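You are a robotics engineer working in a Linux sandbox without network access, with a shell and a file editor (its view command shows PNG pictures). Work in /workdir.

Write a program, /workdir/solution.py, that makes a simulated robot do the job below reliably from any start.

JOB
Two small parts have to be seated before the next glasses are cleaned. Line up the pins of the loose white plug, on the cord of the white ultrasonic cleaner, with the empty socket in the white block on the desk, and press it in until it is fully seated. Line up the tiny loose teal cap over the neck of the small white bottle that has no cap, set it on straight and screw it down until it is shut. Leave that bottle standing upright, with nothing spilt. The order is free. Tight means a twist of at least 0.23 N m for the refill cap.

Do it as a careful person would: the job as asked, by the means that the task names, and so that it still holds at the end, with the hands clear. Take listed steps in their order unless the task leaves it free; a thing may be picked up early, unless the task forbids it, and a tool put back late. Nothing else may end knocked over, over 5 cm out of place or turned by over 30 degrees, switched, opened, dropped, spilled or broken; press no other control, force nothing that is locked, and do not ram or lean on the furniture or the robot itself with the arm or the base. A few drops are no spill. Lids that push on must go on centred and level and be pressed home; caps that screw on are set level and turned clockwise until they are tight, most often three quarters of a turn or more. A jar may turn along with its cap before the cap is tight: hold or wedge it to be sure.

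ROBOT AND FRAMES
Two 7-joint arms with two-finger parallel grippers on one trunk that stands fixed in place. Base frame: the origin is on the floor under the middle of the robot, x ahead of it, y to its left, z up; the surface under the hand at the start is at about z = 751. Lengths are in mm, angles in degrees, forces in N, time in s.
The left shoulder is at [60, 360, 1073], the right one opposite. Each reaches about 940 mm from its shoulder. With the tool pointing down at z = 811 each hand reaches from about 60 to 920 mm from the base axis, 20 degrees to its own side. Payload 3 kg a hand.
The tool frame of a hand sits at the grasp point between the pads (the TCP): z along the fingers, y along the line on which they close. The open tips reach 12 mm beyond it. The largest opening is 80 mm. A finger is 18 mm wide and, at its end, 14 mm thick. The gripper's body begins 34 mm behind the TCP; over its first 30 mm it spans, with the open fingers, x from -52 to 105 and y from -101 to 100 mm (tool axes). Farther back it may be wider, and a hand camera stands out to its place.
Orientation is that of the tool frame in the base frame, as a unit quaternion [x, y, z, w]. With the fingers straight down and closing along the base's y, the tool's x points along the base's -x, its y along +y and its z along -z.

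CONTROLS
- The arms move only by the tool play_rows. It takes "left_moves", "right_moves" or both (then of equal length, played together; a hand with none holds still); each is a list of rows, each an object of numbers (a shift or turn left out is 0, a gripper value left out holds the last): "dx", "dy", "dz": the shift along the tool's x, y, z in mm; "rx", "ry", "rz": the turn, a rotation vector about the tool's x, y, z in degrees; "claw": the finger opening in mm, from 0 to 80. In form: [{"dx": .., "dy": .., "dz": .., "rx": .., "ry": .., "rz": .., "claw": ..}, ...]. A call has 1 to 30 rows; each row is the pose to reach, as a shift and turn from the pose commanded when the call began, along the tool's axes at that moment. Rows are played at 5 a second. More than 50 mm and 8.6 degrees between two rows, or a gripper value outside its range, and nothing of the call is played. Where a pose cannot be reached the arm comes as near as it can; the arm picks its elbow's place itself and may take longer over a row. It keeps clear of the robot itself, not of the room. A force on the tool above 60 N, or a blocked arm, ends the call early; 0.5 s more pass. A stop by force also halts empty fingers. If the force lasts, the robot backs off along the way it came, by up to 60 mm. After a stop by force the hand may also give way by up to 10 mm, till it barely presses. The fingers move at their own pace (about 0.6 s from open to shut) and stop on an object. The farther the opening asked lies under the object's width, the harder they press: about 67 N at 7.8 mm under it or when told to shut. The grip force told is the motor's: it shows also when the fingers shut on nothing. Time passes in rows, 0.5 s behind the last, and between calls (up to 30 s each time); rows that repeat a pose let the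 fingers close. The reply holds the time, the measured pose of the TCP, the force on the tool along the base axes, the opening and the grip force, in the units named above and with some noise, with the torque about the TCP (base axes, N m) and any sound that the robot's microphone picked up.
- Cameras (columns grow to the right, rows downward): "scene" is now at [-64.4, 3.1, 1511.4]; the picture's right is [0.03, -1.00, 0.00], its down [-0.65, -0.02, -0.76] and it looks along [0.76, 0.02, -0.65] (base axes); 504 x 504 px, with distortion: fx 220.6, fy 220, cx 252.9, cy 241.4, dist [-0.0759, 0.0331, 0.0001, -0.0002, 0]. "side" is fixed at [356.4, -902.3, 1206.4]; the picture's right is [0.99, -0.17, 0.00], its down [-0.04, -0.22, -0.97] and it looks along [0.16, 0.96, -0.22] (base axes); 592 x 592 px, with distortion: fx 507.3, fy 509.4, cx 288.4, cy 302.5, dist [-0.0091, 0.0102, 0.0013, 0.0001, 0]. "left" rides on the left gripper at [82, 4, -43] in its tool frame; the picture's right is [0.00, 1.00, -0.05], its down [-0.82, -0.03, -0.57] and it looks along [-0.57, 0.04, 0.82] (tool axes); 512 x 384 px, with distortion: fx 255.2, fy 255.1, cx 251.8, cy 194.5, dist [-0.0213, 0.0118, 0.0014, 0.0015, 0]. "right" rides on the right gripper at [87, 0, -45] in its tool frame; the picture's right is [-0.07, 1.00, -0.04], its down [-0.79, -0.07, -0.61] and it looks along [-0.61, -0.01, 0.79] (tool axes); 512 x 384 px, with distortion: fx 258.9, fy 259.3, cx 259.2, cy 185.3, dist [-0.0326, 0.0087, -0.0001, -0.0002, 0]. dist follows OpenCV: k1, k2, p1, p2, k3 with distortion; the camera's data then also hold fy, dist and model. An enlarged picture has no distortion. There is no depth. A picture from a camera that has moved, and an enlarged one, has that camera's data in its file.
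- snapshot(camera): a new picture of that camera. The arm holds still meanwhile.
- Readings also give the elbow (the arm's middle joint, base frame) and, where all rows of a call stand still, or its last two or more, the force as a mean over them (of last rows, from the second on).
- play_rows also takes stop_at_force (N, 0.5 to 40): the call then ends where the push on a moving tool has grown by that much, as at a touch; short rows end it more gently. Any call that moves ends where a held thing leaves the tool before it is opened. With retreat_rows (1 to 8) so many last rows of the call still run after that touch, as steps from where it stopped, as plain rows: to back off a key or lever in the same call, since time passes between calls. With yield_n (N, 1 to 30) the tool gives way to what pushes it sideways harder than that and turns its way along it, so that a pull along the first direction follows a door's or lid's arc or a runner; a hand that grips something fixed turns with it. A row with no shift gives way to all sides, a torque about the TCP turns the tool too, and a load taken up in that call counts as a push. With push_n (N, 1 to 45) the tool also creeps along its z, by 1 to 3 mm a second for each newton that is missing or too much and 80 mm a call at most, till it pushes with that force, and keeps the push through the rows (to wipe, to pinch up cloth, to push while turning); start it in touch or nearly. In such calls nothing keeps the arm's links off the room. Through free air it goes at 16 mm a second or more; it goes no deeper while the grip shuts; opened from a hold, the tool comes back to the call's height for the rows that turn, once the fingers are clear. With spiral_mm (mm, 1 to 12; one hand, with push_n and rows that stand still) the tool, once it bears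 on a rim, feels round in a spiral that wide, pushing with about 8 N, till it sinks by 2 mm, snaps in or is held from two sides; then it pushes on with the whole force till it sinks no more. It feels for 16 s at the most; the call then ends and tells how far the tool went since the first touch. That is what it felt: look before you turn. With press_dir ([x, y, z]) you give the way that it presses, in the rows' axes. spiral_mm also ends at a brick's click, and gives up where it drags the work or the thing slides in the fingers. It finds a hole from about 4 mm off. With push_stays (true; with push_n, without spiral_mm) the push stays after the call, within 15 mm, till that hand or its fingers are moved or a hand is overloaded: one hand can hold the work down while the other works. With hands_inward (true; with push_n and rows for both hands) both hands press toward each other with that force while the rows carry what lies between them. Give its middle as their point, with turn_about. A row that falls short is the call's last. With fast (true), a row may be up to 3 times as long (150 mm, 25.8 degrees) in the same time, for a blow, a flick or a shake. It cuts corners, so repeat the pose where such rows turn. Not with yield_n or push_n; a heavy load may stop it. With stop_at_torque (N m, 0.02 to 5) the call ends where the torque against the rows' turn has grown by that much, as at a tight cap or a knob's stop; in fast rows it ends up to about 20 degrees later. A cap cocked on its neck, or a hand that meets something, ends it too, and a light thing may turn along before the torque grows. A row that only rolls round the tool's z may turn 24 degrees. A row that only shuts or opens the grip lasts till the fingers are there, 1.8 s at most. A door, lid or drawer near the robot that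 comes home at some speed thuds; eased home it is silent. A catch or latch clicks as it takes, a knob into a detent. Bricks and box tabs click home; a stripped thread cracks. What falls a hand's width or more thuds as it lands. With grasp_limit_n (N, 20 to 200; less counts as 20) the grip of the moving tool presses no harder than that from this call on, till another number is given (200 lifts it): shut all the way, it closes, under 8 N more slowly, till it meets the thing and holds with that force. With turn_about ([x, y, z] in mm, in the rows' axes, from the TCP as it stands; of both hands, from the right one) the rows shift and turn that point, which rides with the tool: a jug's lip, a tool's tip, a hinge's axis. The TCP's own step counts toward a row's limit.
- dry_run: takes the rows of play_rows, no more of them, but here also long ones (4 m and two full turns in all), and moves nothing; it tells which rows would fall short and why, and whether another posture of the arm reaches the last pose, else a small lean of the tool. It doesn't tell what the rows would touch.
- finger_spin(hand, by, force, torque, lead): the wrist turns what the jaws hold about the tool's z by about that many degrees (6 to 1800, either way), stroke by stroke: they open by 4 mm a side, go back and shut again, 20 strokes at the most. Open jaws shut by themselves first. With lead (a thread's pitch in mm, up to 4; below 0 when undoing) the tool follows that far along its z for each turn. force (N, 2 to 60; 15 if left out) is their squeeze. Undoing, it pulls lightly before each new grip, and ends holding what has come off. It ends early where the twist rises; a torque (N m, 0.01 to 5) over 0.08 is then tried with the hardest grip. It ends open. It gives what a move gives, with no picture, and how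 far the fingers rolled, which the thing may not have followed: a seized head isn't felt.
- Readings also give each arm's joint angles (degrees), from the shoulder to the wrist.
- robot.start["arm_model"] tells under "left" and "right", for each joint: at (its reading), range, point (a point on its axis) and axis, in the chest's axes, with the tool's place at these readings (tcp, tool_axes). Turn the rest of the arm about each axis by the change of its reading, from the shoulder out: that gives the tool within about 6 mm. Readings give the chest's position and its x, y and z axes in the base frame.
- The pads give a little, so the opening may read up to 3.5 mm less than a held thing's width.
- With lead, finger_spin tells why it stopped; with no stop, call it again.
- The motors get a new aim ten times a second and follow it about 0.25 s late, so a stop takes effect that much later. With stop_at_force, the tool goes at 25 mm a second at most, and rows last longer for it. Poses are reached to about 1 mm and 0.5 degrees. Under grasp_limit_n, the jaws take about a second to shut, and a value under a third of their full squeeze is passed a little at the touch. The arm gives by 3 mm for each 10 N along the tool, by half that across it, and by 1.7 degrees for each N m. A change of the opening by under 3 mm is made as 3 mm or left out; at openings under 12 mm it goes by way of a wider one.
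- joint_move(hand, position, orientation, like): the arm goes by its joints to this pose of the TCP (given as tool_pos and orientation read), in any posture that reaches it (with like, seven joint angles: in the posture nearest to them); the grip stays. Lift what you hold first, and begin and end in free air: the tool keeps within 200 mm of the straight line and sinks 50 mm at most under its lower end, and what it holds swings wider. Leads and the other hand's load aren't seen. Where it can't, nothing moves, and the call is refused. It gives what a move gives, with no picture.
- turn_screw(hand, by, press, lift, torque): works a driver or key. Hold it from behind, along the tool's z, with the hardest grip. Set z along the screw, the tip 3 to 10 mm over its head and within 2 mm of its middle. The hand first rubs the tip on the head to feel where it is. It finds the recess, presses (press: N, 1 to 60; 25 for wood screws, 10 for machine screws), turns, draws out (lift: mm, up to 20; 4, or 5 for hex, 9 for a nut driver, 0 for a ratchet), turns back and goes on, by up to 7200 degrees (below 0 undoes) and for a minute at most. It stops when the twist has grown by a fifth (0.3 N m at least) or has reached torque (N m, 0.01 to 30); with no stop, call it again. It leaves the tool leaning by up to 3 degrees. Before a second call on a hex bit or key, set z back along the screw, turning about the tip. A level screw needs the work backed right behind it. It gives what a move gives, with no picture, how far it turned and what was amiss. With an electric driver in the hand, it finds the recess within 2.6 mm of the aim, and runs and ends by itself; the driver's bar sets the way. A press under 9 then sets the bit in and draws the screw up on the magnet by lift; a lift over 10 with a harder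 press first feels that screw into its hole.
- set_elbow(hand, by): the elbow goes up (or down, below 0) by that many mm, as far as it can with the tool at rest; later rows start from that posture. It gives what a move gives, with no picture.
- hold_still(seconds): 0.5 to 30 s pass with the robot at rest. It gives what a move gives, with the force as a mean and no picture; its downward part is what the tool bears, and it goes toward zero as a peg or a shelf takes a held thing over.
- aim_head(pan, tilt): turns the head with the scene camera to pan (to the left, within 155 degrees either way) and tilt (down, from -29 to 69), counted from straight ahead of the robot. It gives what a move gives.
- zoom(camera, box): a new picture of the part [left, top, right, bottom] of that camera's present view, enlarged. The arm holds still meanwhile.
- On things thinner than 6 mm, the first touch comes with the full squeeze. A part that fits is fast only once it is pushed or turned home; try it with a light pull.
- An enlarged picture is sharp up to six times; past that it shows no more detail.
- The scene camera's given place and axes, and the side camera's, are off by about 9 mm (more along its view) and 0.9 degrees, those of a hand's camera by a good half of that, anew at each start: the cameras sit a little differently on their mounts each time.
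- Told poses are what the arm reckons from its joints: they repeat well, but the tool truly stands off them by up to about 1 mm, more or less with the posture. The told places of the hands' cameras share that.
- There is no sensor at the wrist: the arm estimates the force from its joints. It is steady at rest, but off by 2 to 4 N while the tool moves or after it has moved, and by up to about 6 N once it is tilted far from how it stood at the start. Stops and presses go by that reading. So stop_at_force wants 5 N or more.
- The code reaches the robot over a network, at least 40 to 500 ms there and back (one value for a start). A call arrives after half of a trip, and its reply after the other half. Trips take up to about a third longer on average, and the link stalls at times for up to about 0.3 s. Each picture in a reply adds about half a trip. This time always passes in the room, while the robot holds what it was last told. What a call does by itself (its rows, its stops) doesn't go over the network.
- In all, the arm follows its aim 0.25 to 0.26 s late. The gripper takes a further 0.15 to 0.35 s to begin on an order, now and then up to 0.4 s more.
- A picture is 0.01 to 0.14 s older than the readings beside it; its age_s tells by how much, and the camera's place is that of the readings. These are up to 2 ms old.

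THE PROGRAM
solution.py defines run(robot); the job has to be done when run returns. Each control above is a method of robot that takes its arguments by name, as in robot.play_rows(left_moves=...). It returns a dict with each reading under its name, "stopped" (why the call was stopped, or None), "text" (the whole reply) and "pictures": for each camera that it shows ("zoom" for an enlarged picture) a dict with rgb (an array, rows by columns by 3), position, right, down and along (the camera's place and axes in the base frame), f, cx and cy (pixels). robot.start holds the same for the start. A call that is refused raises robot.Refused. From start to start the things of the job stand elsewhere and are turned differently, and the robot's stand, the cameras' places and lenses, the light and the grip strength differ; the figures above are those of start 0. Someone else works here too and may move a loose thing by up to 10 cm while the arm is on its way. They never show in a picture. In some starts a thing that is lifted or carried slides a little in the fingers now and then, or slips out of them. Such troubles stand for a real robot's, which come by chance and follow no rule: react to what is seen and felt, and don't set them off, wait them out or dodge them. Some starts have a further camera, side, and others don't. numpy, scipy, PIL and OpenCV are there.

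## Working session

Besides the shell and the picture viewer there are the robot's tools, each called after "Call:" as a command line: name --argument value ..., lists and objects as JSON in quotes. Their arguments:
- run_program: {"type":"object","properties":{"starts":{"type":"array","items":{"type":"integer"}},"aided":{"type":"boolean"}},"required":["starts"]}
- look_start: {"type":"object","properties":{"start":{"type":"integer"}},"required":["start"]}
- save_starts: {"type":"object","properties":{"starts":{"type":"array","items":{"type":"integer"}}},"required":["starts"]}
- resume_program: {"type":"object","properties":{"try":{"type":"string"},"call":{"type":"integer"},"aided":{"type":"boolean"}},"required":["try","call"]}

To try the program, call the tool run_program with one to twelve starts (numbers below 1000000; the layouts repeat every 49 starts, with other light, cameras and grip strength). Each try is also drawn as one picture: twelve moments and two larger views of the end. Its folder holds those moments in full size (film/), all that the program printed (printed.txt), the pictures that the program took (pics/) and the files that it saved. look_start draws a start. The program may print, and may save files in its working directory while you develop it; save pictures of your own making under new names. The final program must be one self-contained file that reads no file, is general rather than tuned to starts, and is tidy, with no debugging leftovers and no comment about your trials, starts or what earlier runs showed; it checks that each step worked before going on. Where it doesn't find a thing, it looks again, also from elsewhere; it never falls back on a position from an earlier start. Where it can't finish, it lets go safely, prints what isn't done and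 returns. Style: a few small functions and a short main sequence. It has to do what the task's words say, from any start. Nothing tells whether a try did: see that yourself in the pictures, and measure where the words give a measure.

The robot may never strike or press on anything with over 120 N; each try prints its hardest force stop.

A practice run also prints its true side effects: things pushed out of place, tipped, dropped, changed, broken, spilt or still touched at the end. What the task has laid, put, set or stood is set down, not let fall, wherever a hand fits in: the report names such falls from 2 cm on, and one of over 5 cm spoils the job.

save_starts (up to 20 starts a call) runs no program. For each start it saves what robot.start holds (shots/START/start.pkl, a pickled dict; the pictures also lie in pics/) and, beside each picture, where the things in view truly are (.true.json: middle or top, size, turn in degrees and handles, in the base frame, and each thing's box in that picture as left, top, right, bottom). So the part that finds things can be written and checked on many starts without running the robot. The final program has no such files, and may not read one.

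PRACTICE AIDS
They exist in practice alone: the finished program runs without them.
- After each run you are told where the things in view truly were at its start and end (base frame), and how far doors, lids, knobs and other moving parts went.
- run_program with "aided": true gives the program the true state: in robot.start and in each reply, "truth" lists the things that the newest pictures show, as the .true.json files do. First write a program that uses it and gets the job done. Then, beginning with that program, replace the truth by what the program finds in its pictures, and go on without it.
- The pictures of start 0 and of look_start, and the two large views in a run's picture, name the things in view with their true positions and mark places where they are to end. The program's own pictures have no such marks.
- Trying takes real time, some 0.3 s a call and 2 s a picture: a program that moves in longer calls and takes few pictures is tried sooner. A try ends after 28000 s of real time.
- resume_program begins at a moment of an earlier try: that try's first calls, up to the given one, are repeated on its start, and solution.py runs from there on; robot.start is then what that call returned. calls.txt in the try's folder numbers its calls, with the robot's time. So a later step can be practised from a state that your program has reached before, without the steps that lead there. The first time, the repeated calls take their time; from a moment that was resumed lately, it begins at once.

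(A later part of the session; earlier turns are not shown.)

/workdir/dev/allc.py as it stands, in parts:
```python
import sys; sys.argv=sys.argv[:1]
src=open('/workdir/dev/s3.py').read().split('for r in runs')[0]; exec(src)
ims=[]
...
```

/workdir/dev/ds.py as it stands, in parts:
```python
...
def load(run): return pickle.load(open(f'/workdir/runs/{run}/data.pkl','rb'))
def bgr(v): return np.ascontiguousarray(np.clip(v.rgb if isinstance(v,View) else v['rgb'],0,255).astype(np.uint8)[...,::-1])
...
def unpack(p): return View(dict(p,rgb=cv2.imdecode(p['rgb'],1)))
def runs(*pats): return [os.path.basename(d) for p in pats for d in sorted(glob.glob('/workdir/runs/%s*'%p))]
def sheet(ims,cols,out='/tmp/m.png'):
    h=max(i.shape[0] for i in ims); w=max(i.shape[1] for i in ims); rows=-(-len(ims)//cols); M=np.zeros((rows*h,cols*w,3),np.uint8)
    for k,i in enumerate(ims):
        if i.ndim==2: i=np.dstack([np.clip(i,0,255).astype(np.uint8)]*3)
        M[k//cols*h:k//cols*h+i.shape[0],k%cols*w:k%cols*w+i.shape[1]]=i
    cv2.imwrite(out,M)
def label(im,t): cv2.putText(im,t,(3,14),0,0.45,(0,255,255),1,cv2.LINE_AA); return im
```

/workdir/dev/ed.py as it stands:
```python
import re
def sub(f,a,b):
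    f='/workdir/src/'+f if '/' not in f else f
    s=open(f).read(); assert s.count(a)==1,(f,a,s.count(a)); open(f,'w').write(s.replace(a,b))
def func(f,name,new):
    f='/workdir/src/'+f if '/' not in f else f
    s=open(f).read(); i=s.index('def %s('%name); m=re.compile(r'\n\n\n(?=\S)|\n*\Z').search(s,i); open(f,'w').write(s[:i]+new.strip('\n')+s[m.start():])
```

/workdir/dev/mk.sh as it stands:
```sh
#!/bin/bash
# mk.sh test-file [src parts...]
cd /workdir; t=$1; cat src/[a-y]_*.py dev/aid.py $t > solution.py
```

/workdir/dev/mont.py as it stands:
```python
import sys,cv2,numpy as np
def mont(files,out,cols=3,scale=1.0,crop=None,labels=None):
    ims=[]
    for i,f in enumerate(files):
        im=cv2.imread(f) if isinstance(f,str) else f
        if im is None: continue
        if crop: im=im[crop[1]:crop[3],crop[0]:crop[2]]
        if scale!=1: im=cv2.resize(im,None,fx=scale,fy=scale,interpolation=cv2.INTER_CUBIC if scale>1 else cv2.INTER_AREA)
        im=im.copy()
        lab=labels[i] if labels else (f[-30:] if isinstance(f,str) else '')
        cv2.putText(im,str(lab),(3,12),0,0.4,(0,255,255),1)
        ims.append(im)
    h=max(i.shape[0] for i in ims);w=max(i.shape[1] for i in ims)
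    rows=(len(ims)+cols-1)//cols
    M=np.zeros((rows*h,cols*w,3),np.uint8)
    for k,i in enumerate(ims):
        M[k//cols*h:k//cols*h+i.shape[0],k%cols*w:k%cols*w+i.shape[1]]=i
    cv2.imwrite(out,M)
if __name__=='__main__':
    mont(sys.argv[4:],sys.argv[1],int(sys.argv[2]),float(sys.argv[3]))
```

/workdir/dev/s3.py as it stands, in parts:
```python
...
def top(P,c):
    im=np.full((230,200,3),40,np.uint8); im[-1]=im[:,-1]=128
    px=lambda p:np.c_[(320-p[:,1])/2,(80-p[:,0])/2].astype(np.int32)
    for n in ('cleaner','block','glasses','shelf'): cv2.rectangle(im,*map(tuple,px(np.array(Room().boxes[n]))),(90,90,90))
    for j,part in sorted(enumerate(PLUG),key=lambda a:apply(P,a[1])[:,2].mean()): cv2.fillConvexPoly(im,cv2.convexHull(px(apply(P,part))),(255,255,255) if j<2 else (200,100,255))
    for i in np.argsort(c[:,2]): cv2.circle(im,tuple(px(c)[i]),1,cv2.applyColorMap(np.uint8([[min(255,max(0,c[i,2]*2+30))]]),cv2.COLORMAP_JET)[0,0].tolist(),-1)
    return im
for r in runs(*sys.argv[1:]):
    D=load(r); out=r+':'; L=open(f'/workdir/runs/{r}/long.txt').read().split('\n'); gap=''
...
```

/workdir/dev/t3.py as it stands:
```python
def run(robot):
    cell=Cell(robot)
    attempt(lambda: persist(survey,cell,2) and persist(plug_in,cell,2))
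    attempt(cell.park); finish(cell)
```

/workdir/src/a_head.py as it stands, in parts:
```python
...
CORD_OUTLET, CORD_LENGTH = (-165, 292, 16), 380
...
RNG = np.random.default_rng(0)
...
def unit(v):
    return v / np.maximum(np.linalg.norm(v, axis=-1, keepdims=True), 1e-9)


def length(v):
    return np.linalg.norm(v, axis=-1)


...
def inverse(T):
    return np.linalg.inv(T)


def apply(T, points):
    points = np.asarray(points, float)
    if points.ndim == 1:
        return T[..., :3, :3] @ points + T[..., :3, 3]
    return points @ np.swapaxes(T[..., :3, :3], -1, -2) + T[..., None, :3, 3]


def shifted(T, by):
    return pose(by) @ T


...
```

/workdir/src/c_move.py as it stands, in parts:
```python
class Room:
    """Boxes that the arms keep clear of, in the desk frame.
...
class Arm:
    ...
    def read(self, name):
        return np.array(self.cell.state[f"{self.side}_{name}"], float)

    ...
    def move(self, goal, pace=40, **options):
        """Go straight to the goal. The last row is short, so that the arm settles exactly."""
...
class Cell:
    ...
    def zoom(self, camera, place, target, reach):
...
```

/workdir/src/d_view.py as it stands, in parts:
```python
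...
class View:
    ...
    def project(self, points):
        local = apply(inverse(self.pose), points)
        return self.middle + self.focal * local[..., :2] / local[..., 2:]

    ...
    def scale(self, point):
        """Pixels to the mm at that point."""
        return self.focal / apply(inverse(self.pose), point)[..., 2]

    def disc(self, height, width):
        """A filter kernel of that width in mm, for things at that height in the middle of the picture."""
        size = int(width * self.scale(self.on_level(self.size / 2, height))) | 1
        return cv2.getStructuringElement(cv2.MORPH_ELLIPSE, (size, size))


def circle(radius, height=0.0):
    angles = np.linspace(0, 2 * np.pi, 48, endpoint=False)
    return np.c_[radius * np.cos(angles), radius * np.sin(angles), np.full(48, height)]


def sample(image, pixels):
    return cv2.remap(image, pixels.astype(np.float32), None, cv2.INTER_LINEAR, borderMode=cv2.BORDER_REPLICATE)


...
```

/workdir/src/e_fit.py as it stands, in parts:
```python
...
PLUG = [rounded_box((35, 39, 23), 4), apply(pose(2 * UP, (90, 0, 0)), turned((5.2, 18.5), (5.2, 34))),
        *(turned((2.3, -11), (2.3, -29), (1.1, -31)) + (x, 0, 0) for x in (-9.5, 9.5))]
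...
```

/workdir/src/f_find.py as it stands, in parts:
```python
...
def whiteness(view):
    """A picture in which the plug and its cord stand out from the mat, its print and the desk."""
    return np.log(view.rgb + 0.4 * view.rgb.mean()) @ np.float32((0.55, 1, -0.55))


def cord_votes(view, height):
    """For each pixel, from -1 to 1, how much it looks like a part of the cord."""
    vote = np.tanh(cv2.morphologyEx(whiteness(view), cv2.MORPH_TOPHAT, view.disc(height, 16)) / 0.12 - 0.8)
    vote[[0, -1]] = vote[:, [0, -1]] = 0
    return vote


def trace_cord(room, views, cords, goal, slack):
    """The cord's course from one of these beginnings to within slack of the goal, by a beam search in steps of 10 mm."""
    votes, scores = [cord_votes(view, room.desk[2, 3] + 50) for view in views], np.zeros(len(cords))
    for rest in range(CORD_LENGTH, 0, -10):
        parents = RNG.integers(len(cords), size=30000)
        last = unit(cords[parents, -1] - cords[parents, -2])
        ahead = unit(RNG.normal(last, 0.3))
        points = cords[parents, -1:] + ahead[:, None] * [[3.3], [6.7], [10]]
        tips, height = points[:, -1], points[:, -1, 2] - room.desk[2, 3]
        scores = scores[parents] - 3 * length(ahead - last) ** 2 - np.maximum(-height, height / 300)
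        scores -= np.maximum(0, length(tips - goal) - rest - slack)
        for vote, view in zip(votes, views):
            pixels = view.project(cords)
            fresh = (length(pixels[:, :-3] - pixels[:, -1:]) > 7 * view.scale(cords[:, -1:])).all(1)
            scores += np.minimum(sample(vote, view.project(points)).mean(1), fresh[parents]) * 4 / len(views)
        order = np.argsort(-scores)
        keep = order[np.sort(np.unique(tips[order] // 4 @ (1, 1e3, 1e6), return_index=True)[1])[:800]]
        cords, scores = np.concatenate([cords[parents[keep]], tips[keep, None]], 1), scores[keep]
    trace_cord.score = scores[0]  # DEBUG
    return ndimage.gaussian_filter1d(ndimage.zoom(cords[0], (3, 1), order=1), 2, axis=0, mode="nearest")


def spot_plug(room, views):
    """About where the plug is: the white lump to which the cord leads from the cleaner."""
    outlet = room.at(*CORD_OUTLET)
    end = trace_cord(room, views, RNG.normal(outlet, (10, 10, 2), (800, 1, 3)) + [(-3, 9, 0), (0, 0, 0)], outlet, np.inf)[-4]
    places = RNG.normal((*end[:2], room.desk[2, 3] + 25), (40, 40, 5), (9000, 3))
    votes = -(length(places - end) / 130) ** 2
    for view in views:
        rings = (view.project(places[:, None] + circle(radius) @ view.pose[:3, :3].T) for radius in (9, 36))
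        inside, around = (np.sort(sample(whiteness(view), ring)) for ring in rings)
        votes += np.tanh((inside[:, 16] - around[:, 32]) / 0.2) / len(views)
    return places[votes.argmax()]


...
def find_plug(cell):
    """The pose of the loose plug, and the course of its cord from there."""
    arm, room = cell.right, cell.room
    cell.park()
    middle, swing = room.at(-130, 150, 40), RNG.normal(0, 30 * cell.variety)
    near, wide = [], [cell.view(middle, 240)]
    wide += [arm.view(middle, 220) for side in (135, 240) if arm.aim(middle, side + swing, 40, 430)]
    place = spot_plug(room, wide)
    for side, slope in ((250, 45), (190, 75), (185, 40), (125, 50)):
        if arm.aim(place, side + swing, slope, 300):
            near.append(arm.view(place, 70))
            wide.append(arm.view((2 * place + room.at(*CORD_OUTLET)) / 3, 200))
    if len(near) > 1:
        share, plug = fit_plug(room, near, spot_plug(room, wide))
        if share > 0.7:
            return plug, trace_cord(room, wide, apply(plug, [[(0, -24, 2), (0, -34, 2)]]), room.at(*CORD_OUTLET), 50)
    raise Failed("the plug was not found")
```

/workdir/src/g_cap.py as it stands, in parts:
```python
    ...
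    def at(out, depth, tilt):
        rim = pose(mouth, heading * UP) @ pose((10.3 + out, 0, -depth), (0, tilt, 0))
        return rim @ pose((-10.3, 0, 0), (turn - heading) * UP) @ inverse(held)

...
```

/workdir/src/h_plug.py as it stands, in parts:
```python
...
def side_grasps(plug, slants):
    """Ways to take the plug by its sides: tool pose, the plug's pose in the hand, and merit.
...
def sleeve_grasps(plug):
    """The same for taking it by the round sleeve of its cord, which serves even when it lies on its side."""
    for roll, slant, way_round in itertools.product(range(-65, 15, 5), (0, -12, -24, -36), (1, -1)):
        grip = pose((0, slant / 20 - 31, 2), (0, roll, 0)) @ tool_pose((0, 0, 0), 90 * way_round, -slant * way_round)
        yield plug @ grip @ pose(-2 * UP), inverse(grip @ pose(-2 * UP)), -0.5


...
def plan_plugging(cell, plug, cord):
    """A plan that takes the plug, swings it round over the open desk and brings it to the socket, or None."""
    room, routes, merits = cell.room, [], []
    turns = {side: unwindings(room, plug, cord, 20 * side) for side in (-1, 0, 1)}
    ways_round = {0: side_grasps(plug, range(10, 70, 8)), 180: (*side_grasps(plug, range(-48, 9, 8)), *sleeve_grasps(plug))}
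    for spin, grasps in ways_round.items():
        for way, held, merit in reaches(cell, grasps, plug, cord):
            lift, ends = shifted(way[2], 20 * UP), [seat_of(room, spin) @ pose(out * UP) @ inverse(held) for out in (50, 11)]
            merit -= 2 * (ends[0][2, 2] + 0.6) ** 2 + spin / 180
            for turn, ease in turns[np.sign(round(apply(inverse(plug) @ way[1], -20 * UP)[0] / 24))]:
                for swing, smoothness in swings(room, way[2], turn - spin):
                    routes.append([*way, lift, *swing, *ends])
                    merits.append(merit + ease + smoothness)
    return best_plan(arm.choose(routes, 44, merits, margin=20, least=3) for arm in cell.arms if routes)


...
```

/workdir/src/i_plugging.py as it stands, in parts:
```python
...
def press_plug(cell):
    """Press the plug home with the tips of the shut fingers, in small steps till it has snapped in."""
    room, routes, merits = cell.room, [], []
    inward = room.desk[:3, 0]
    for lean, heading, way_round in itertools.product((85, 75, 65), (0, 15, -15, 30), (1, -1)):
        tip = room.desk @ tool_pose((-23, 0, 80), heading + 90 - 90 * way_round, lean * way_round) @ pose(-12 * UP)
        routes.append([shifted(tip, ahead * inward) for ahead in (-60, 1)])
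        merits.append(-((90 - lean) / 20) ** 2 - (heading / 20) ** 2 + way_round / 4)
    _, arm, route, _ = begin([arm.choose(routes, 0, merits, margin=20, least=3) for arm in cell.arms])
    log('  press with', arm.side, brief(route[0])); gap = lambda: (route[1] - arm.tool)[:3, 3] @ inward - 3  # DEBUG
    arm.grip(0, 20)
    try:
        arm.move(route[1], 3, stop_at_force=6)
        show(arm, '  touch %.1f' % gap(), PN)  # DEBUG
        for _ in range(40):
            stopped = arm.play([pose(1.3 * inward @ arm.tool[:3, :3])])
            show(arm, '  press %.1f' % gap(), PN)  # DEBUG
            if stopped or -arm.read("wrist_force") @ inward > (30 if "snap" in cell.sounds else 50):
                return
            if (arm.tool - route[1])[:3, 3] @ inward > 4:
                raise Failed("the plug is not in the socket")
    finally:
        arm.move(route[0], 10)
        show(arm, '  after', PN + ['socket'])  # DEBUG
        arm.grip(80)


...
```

View /tmp/m.png

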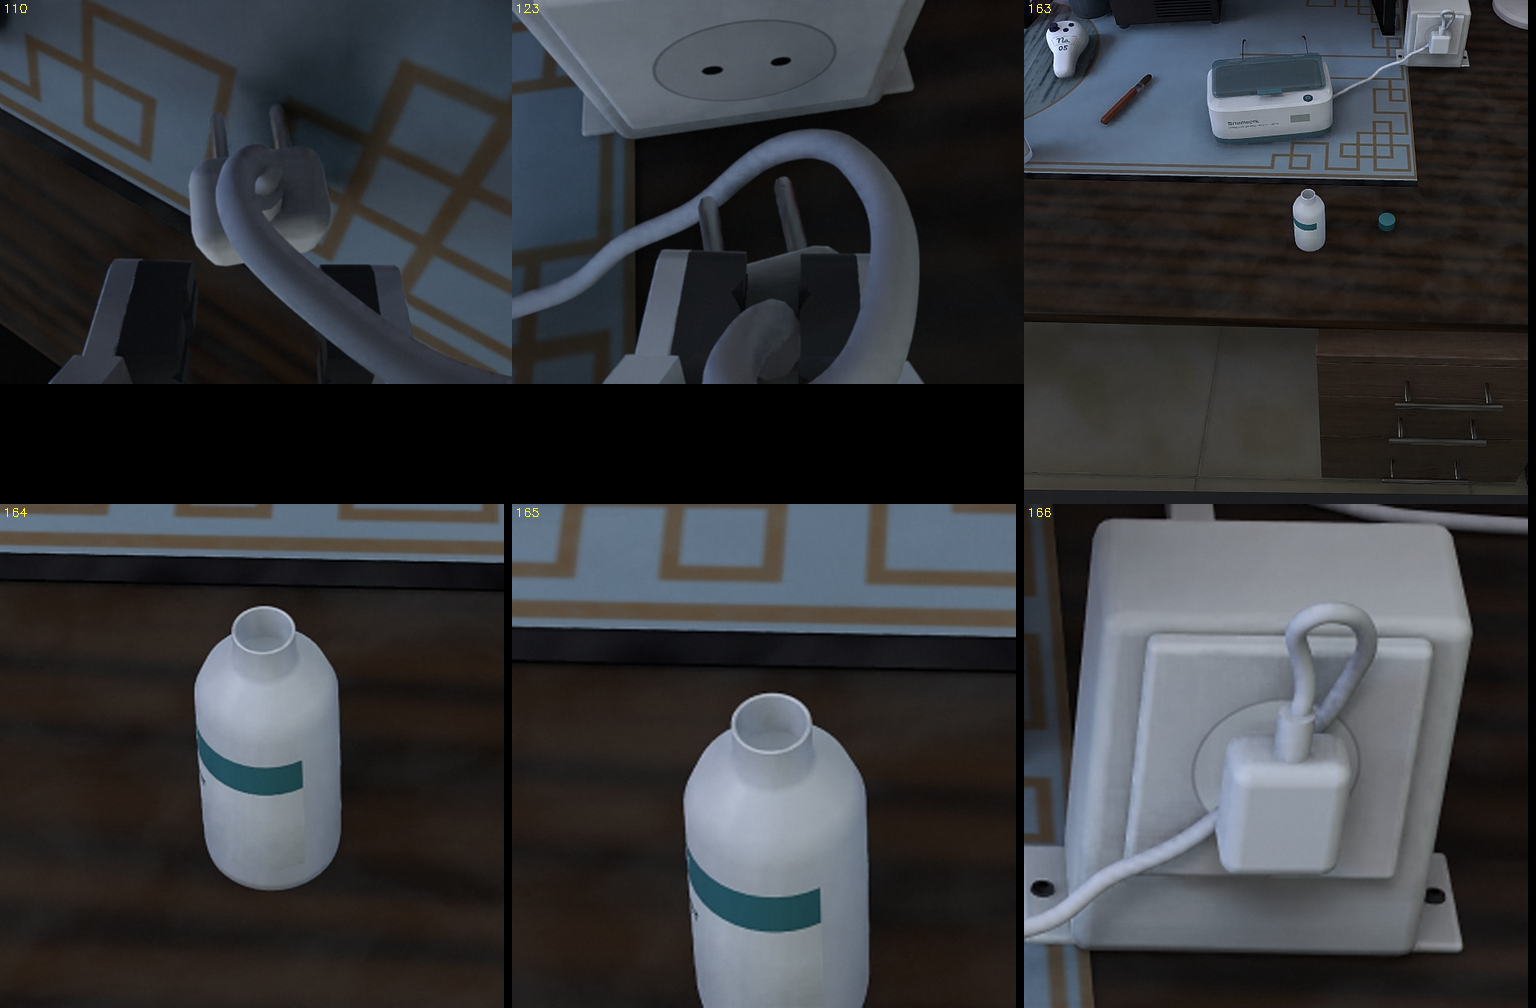

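```bash
cd /workdir && grep -B3 '_plug FAILED' runs/056_start211/long.txt | grep -v '^--' | cut -c1-175 | awk 'NR%4==1||NR%4==0'; grep -n 'confirm' -B1 runs/056_start211/long.txt | grep zoom | awk '{printf "%s ",$2}'; cat > dev/v.py <<'E'
# v.py RUN:idx ... near views of the plug with the traced cord
exec(open('/workdir/dev/ds.py').read())
ims=[]
for a in sys.argv[1:]:
    r,i=a.split(':'); D=load(runs(r)[0]); e=[e for e in D['cord'] if 'plug' in e][int(i)]
    for p in ([e['views'][0]]+e['views'][-4:]):
        v=unpack(p); mid=(e['plug'][:3,3]*2+apply(D['desk'],CORD_OUTLET))/3; im=bgr(v); im=np.clip(im*(230/np.percentile(im,99)),0,255).astype(np.uint8)
        for q in v.project(e['r'])[::3]: cv2.circle(im,tuple((q*8).round().astype(int)),5,(0,0,255),-1,cv2.LINE_AA,3)
        k=int(140*v.scale(mid)); ims.append(label(cv2.resize(cv2.getRectSubPix(im,(2*k,2*k),tuple(v.project(mid).round())),(300,300),interpolation=cv2.INTER_CUBIC),a[-6:]+' %.0f'%e['score']))
sheet(ims,5)
E
python dev/v.py 056_start211:0 056_start211:1 056_start211:5
```

```text
   #122 play_ r 174.6 [863.0, -16.3, 786.0] F [-1.9, -0.2, 4.4] Tz 0.03 -0.26 gap 0.0 16.5 [  37.   78.  -26.   56.  -14.    6. -131.]  
#124 insert_plug FAILED the fingers missed what they should take
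   #199 play_ r 290.6 [798.8, -33.0, 810.0] F [-1.6, 0.4, 4.6] Tz 0.04 -0.33 gap 0.0 0.0 [ 60.  72. -45.  82.  12.   9.  19.]  ['stopped in row 5 (right hand): the held thing 
#201 shift_plug FAILED what the hand carried slipped out or got caught
   #492 play_ r 737.9 [828.5, -39.7, 786.1] F [-3.2, 2.3, 1.9] Tz -0.01 -0.26 gap 44.5 22.5 [ 34.  76. -16.  44. -16.  50.  77.]  
#494 insert_plug FAILED the fingers missed what they should take
   #565 play_ l 841.4 [744.5, -34.8, 808.3] F [-0.4, 1.1, 2.2] Tz -0.09 -0.33 gap 2.8 0.0 [  42.   60.  -21.   70. -127.   -0.   -2.]  ['stopped in row 6 (left hand): the held
#567 shift_plug FAILED what the hand carried slipped out or got caught
   #715 play_ l 1067.4 [773.2, -39.8, 808.7] F [0.1, 0.8, 2.8] Tz -0.24 -0.21 gap 29.4 0.1 [ 56.  68. -42.  77. -48.   1. -53.]  ['stopped in row 5 (left hand): the held thing
#717 shift_plug FAILED what the hand carried slipped out or got caught
   #870 play_ r 1298.8 [822.3, -12.0, 792.2] F [-2.2, 1.8, 2.8] Tz -0.02 -0.2 gap 0.0 17.6 [ 31.  75.  -8.  43. -16.  50.  86.]  ['stopped in row 3 (right hand): the held thin
#872 insert_plug FAILED what the hand carried slipped out or got caught
   #944 play_ r 1406.8 [843.7, -27.6, 787.1] F [-1.6, -0.9, 3.5] Tz -0.07 -0.22 gap 44.8 22.6 [ 33.  79. -17.  40. -15.  46.  66.]  
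#946 insert_plug FAILED the fingers missed what they should take
#105 #116 #181 #191 #256 #264 #328 #339 #403 #411 #475 #486 #546 #557 #620 #631 #696 #707 #775 #786 #852 #863 #927 #938 
```

View /tmp/m.png

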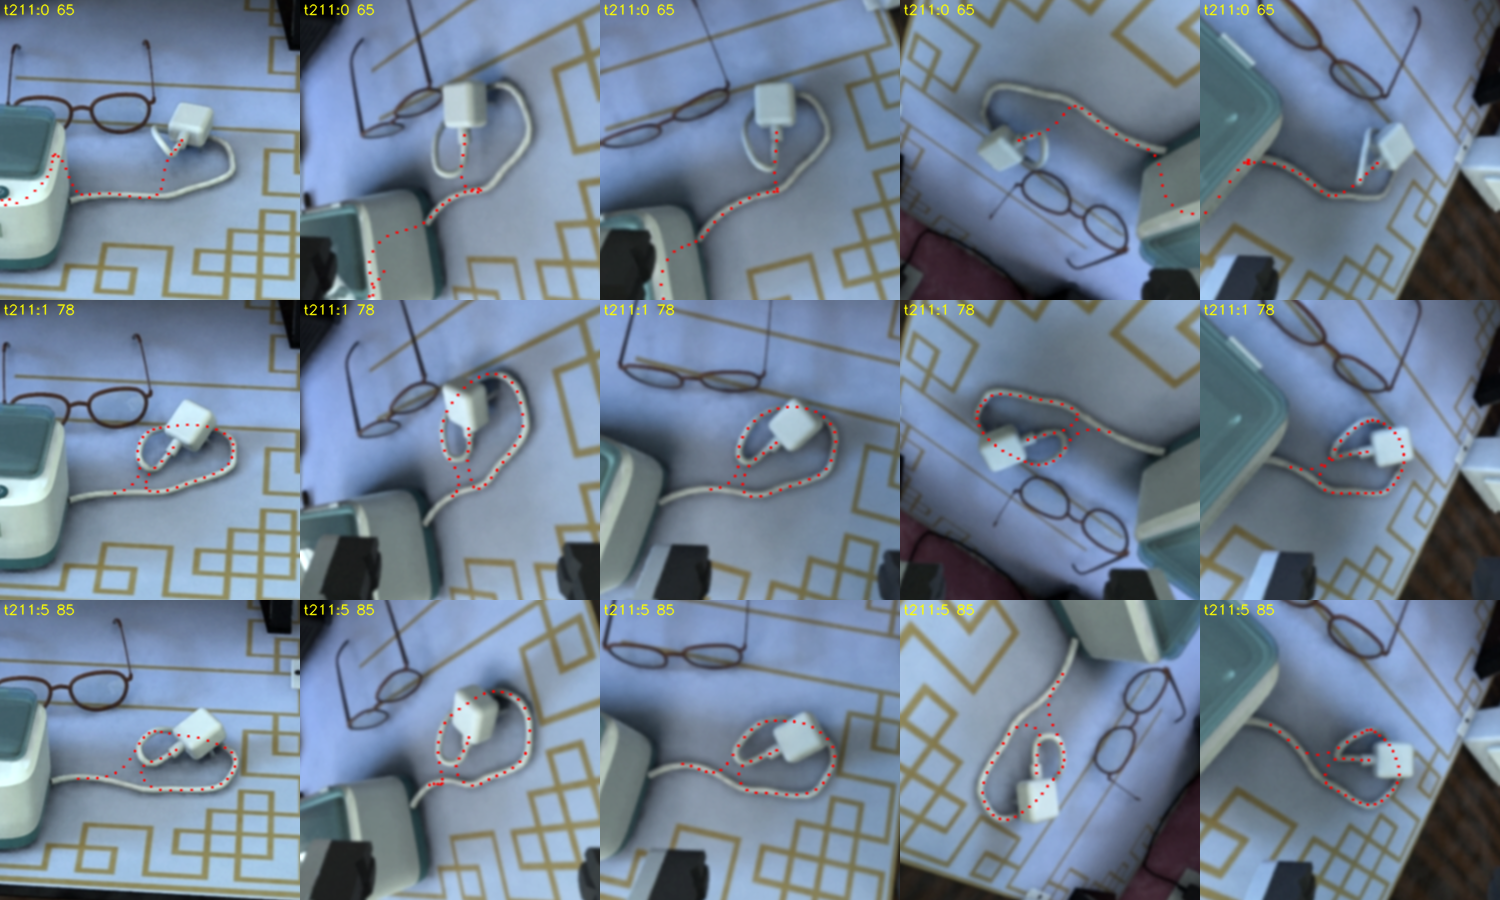

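```bash
cd /workdir && cp -r src src_bak_056 && python - <<'E'
exec(open('dev/ed.py').read())
func('f_find.py','cord_votes','''
def cord_votes(view, height, hidden):
    """For each pixel, from -1 to 1, how much it looks like a part of the cord or may hide one."""
    vote = np.tanh(cv2.morphologyEx(whiteness(view), cv2.MORPH_TOPHAT, view.disc(height, 16)) / 0.12 - 0.8)
    for part in hidden:
        cv2.fillConvexPoly(vote, cv2.convexHull(np.int32(view.project(part))), 0.5)
    vote[[0, -1]] = vote[:, [0, -1]] = 0
    return vote
''')
func('f_find.py','trace_cord','''
def trace_cord(room, views, plug=None):
    """The cord's course from the plug, or else from the cleaner, by a beam search in steps of 10 mm."""
    outlet = room.at(*CORD_OUTLET)
    if plug is None:
        cords, hidden = RNG.normal(outlet, (10, 10, 2), (800, 1, 3)) + [(-3, 9, 0), (0, 0, 0)], []
    else:
        cords, hidden = apply(plug, [[(0, -24, 2), (0, -34, 2)]]), [apply(plug, PLUG[0] * 1.1)]
    votes, scores = [cord_votes(view, room.desk[2, 3] + 50, hidden) for view in views], np.zeros(len(cords))
    for rest in range(CORD_LENGTH, 0, -10):
        parents = RNG.integers(len(cords), size=30000)
        last = unit(cords[parents, -1] - cords[parents, -2])
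        ahead = unit(RNG.normal(last, 0.35))
        points = cords[parents, -1:] + ahead[:, None] * [[3.3], [6.7], [10]]
        tips, height = points[:, -1], points[:, -1, 2] - room.desk[2, 3]
        scores = scores[parents] - 3 * length(ahead - last) ** 2 - np.maximum(-height, height / 300)
        if hidden:
            scores -= np.maximum(0, length(tips - outlet) - rest - 50) + np.maximum(0, 19 - length(tips - plug[:3, 3]))
        for vote, view in zip(votes, views):
            pixels = view.project(cords)
            fresh = (length(pixels[:, :-3] - pixels[:, -1:]) > 7 * view.scale(cords[:, -1:])).all(1)
            scores += np.minimum(sample(vote, view.project(points)).min(1), fresh[parents]) * 4 / len(views)
        order = np.argsort(-scores)
        keep = order[np.sort(np.unique(tips[order] // 4 @ (1, 1e3, 1e6), return_index=True)[1])[:800]]
        cords, scores = np.concatenate([cords[parents[keep]], tips[keep, None]], 1), scores[keep]
    trace_cord.score = scores[0]  # DEBUG
    return ndimage.gaussian_filter1d(ndimage.zoom(cords[0], (3, 1), order=1), 2, axis=0, mode="nearest")
''')
sub('f_find.py','''    outlet = room.at(*CORD_OUTLET)
    end = trace_cord(room, views, RNG.normal(outlet, (10, 10, 2), (800, 1, 3)) + [(-3, 9, 0), (0, 0, 0)], outlet, np.inf)[-4]
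''','''    end = trace_cord(room, views)[-4]
''')
sub('f_find.py','trace_cord(room, wide, apply(plug, [[(0, -24, 2), (0, -34, 2)]]), room.at(*CORD_OUTLET), 50)','trace_cord(room, wide, plug)')
E
cat > dev/tc.py <<'E'
# tc.py RUN...: re-trace stored states; shows those that differ
exec(open('/workdir/dev/ds.py').read())
s=open('/workdir/dev/s3.py').read(); exec(s[s.index('def top'):s.index('for r in runs')])
ims=[];n=0;sc=[]
for r in runs(*sys.argv[1:]):
    try: D=load(r)
    except Exception: continue
    room=Room(); room.desk=D['desk']; I=inverse(room.desk)
    for i,e in enumerate([e for e in D.get('cord',[]) if 'plug' in e and len(e['views'])>3]):
        c=trace_cord(room,[unpack(p) for p in e['views']],e['plug']); n+=1; m=min(len(c),len(e['r'])); d=length(c[:m]-e['r'][:m]).max(); sc.append(trace_cord.score)
        if d>25 or trace_cord.score<60:
            ims+=[label(top(I@e['plug'],apply(I,x)),t) for x,t in ((e['r'],r[:3]+' '+r[9:]+':%d'%i),(c,'new %.0f'%trace_cord.score))]
print(n,len(ims)//2,np.percentile(sc,(0,5,50))); sheet(ims[:48],8)
E
time python dev/tc.py 056 054 053 047 046 045 044
```

```text
Traceback (most recent call last):
  File "/workdir/dev/tc.py", line 8, in <module>
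    room=Room(); room.desk=D['desk']; I=inverse(room.desk)
                           ~^^^^^^^^
KeyError: 'desk'

real	3m52.656s
user	3m44.788s
sys	0m1.631s
```

View /tmp/m.png

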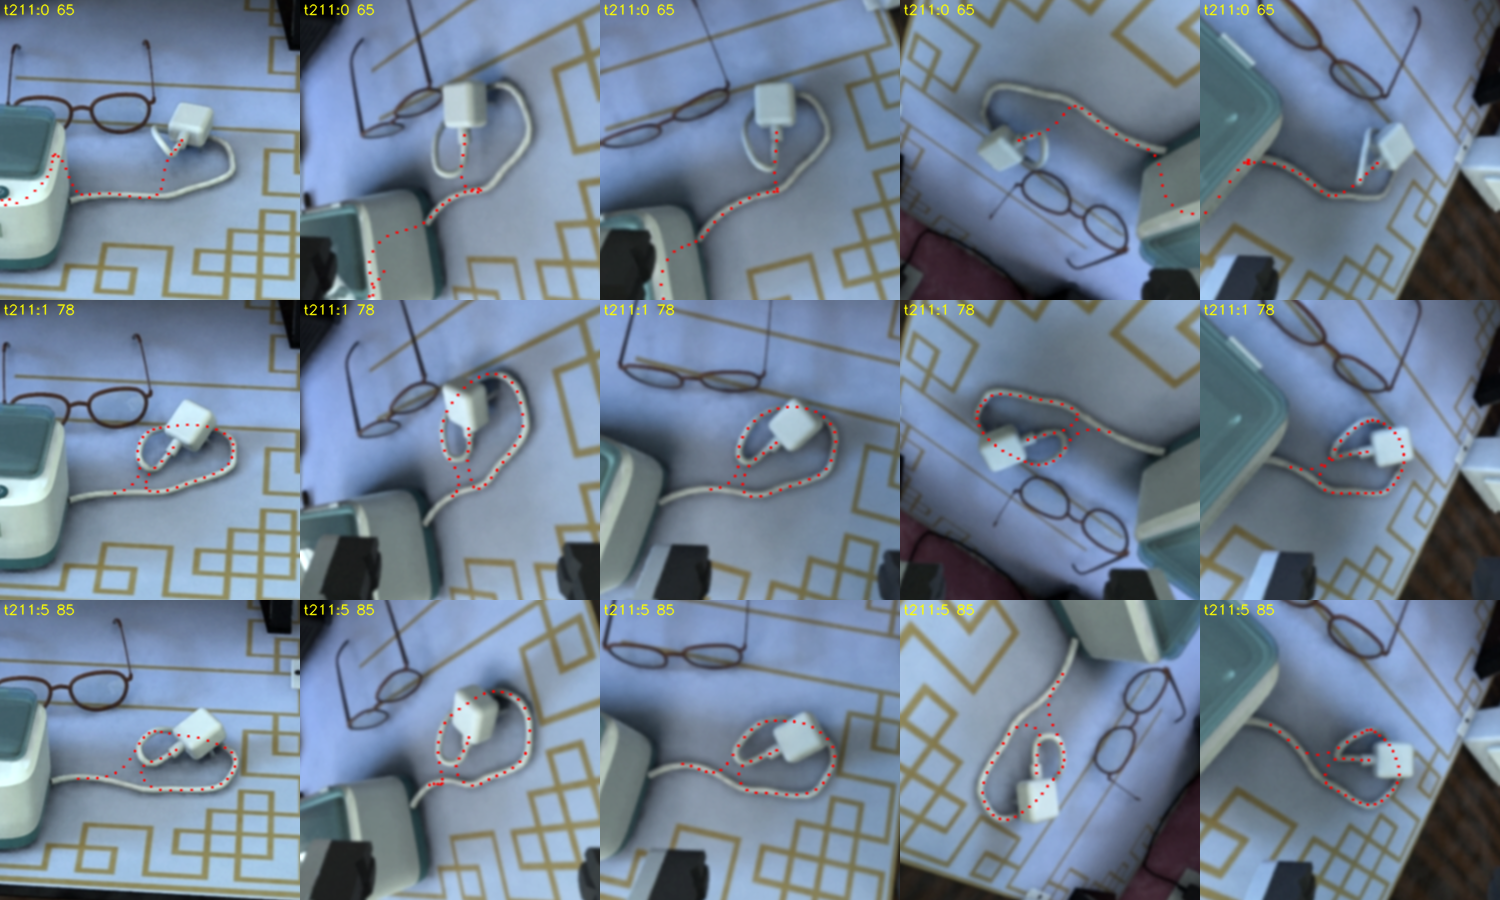

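```bash
cd /workdir && sed -i "s/    try: D=load(r)/    try: D=load(r); D['desk']/" dev/tc.py && time python dev/tc.py 056 054 047 && cp /tmp/m.png /tmp/m2.png
```

```text
71 12 [ 51.69  73.49 114.18]
real	3m36.116s
user	3m27.772s
sys	0m1.505s
```

View /tmp/m2.png

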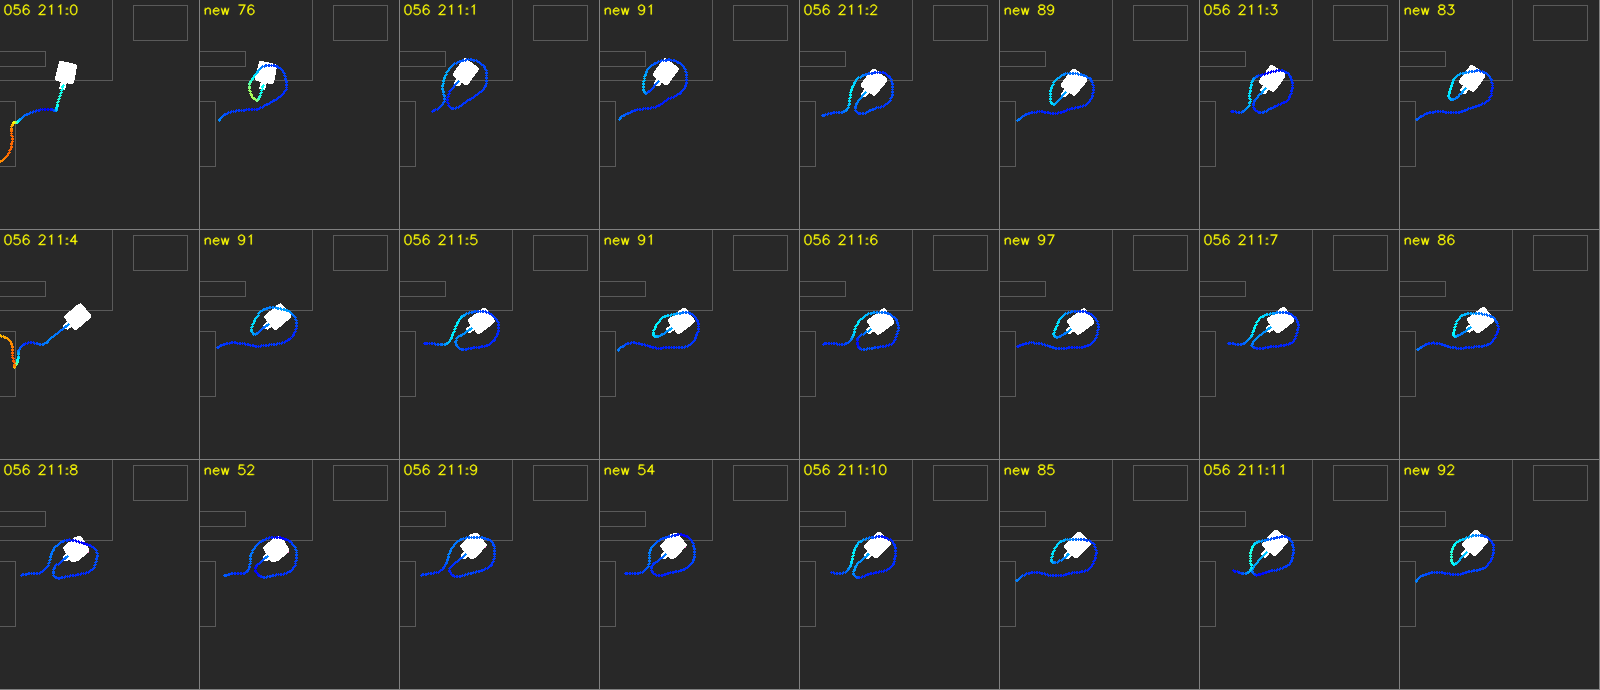

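```bash
cd /workdir && python - <<'E'
exec(open('dev/ed.py').read())
sub('h_plug.py',"180: (*side_grasps(plug, range(-48, 9, 8)), *sleeve_grasps(plug))}","180: side_grasps(plug, range(-48, 9, 8))}")
sub('i_plugging.py',"arm.move(route[1], 3, stop_at_force=6)","arm.move(shifted(route[1], -16 * inward), 3, stop_at_force=6)")
sub('i_plugging.py',"for _ in range(40):","for _ in range(50):")
E
dev/mk.sh dev/t3.py
```

```text
(no output)
```

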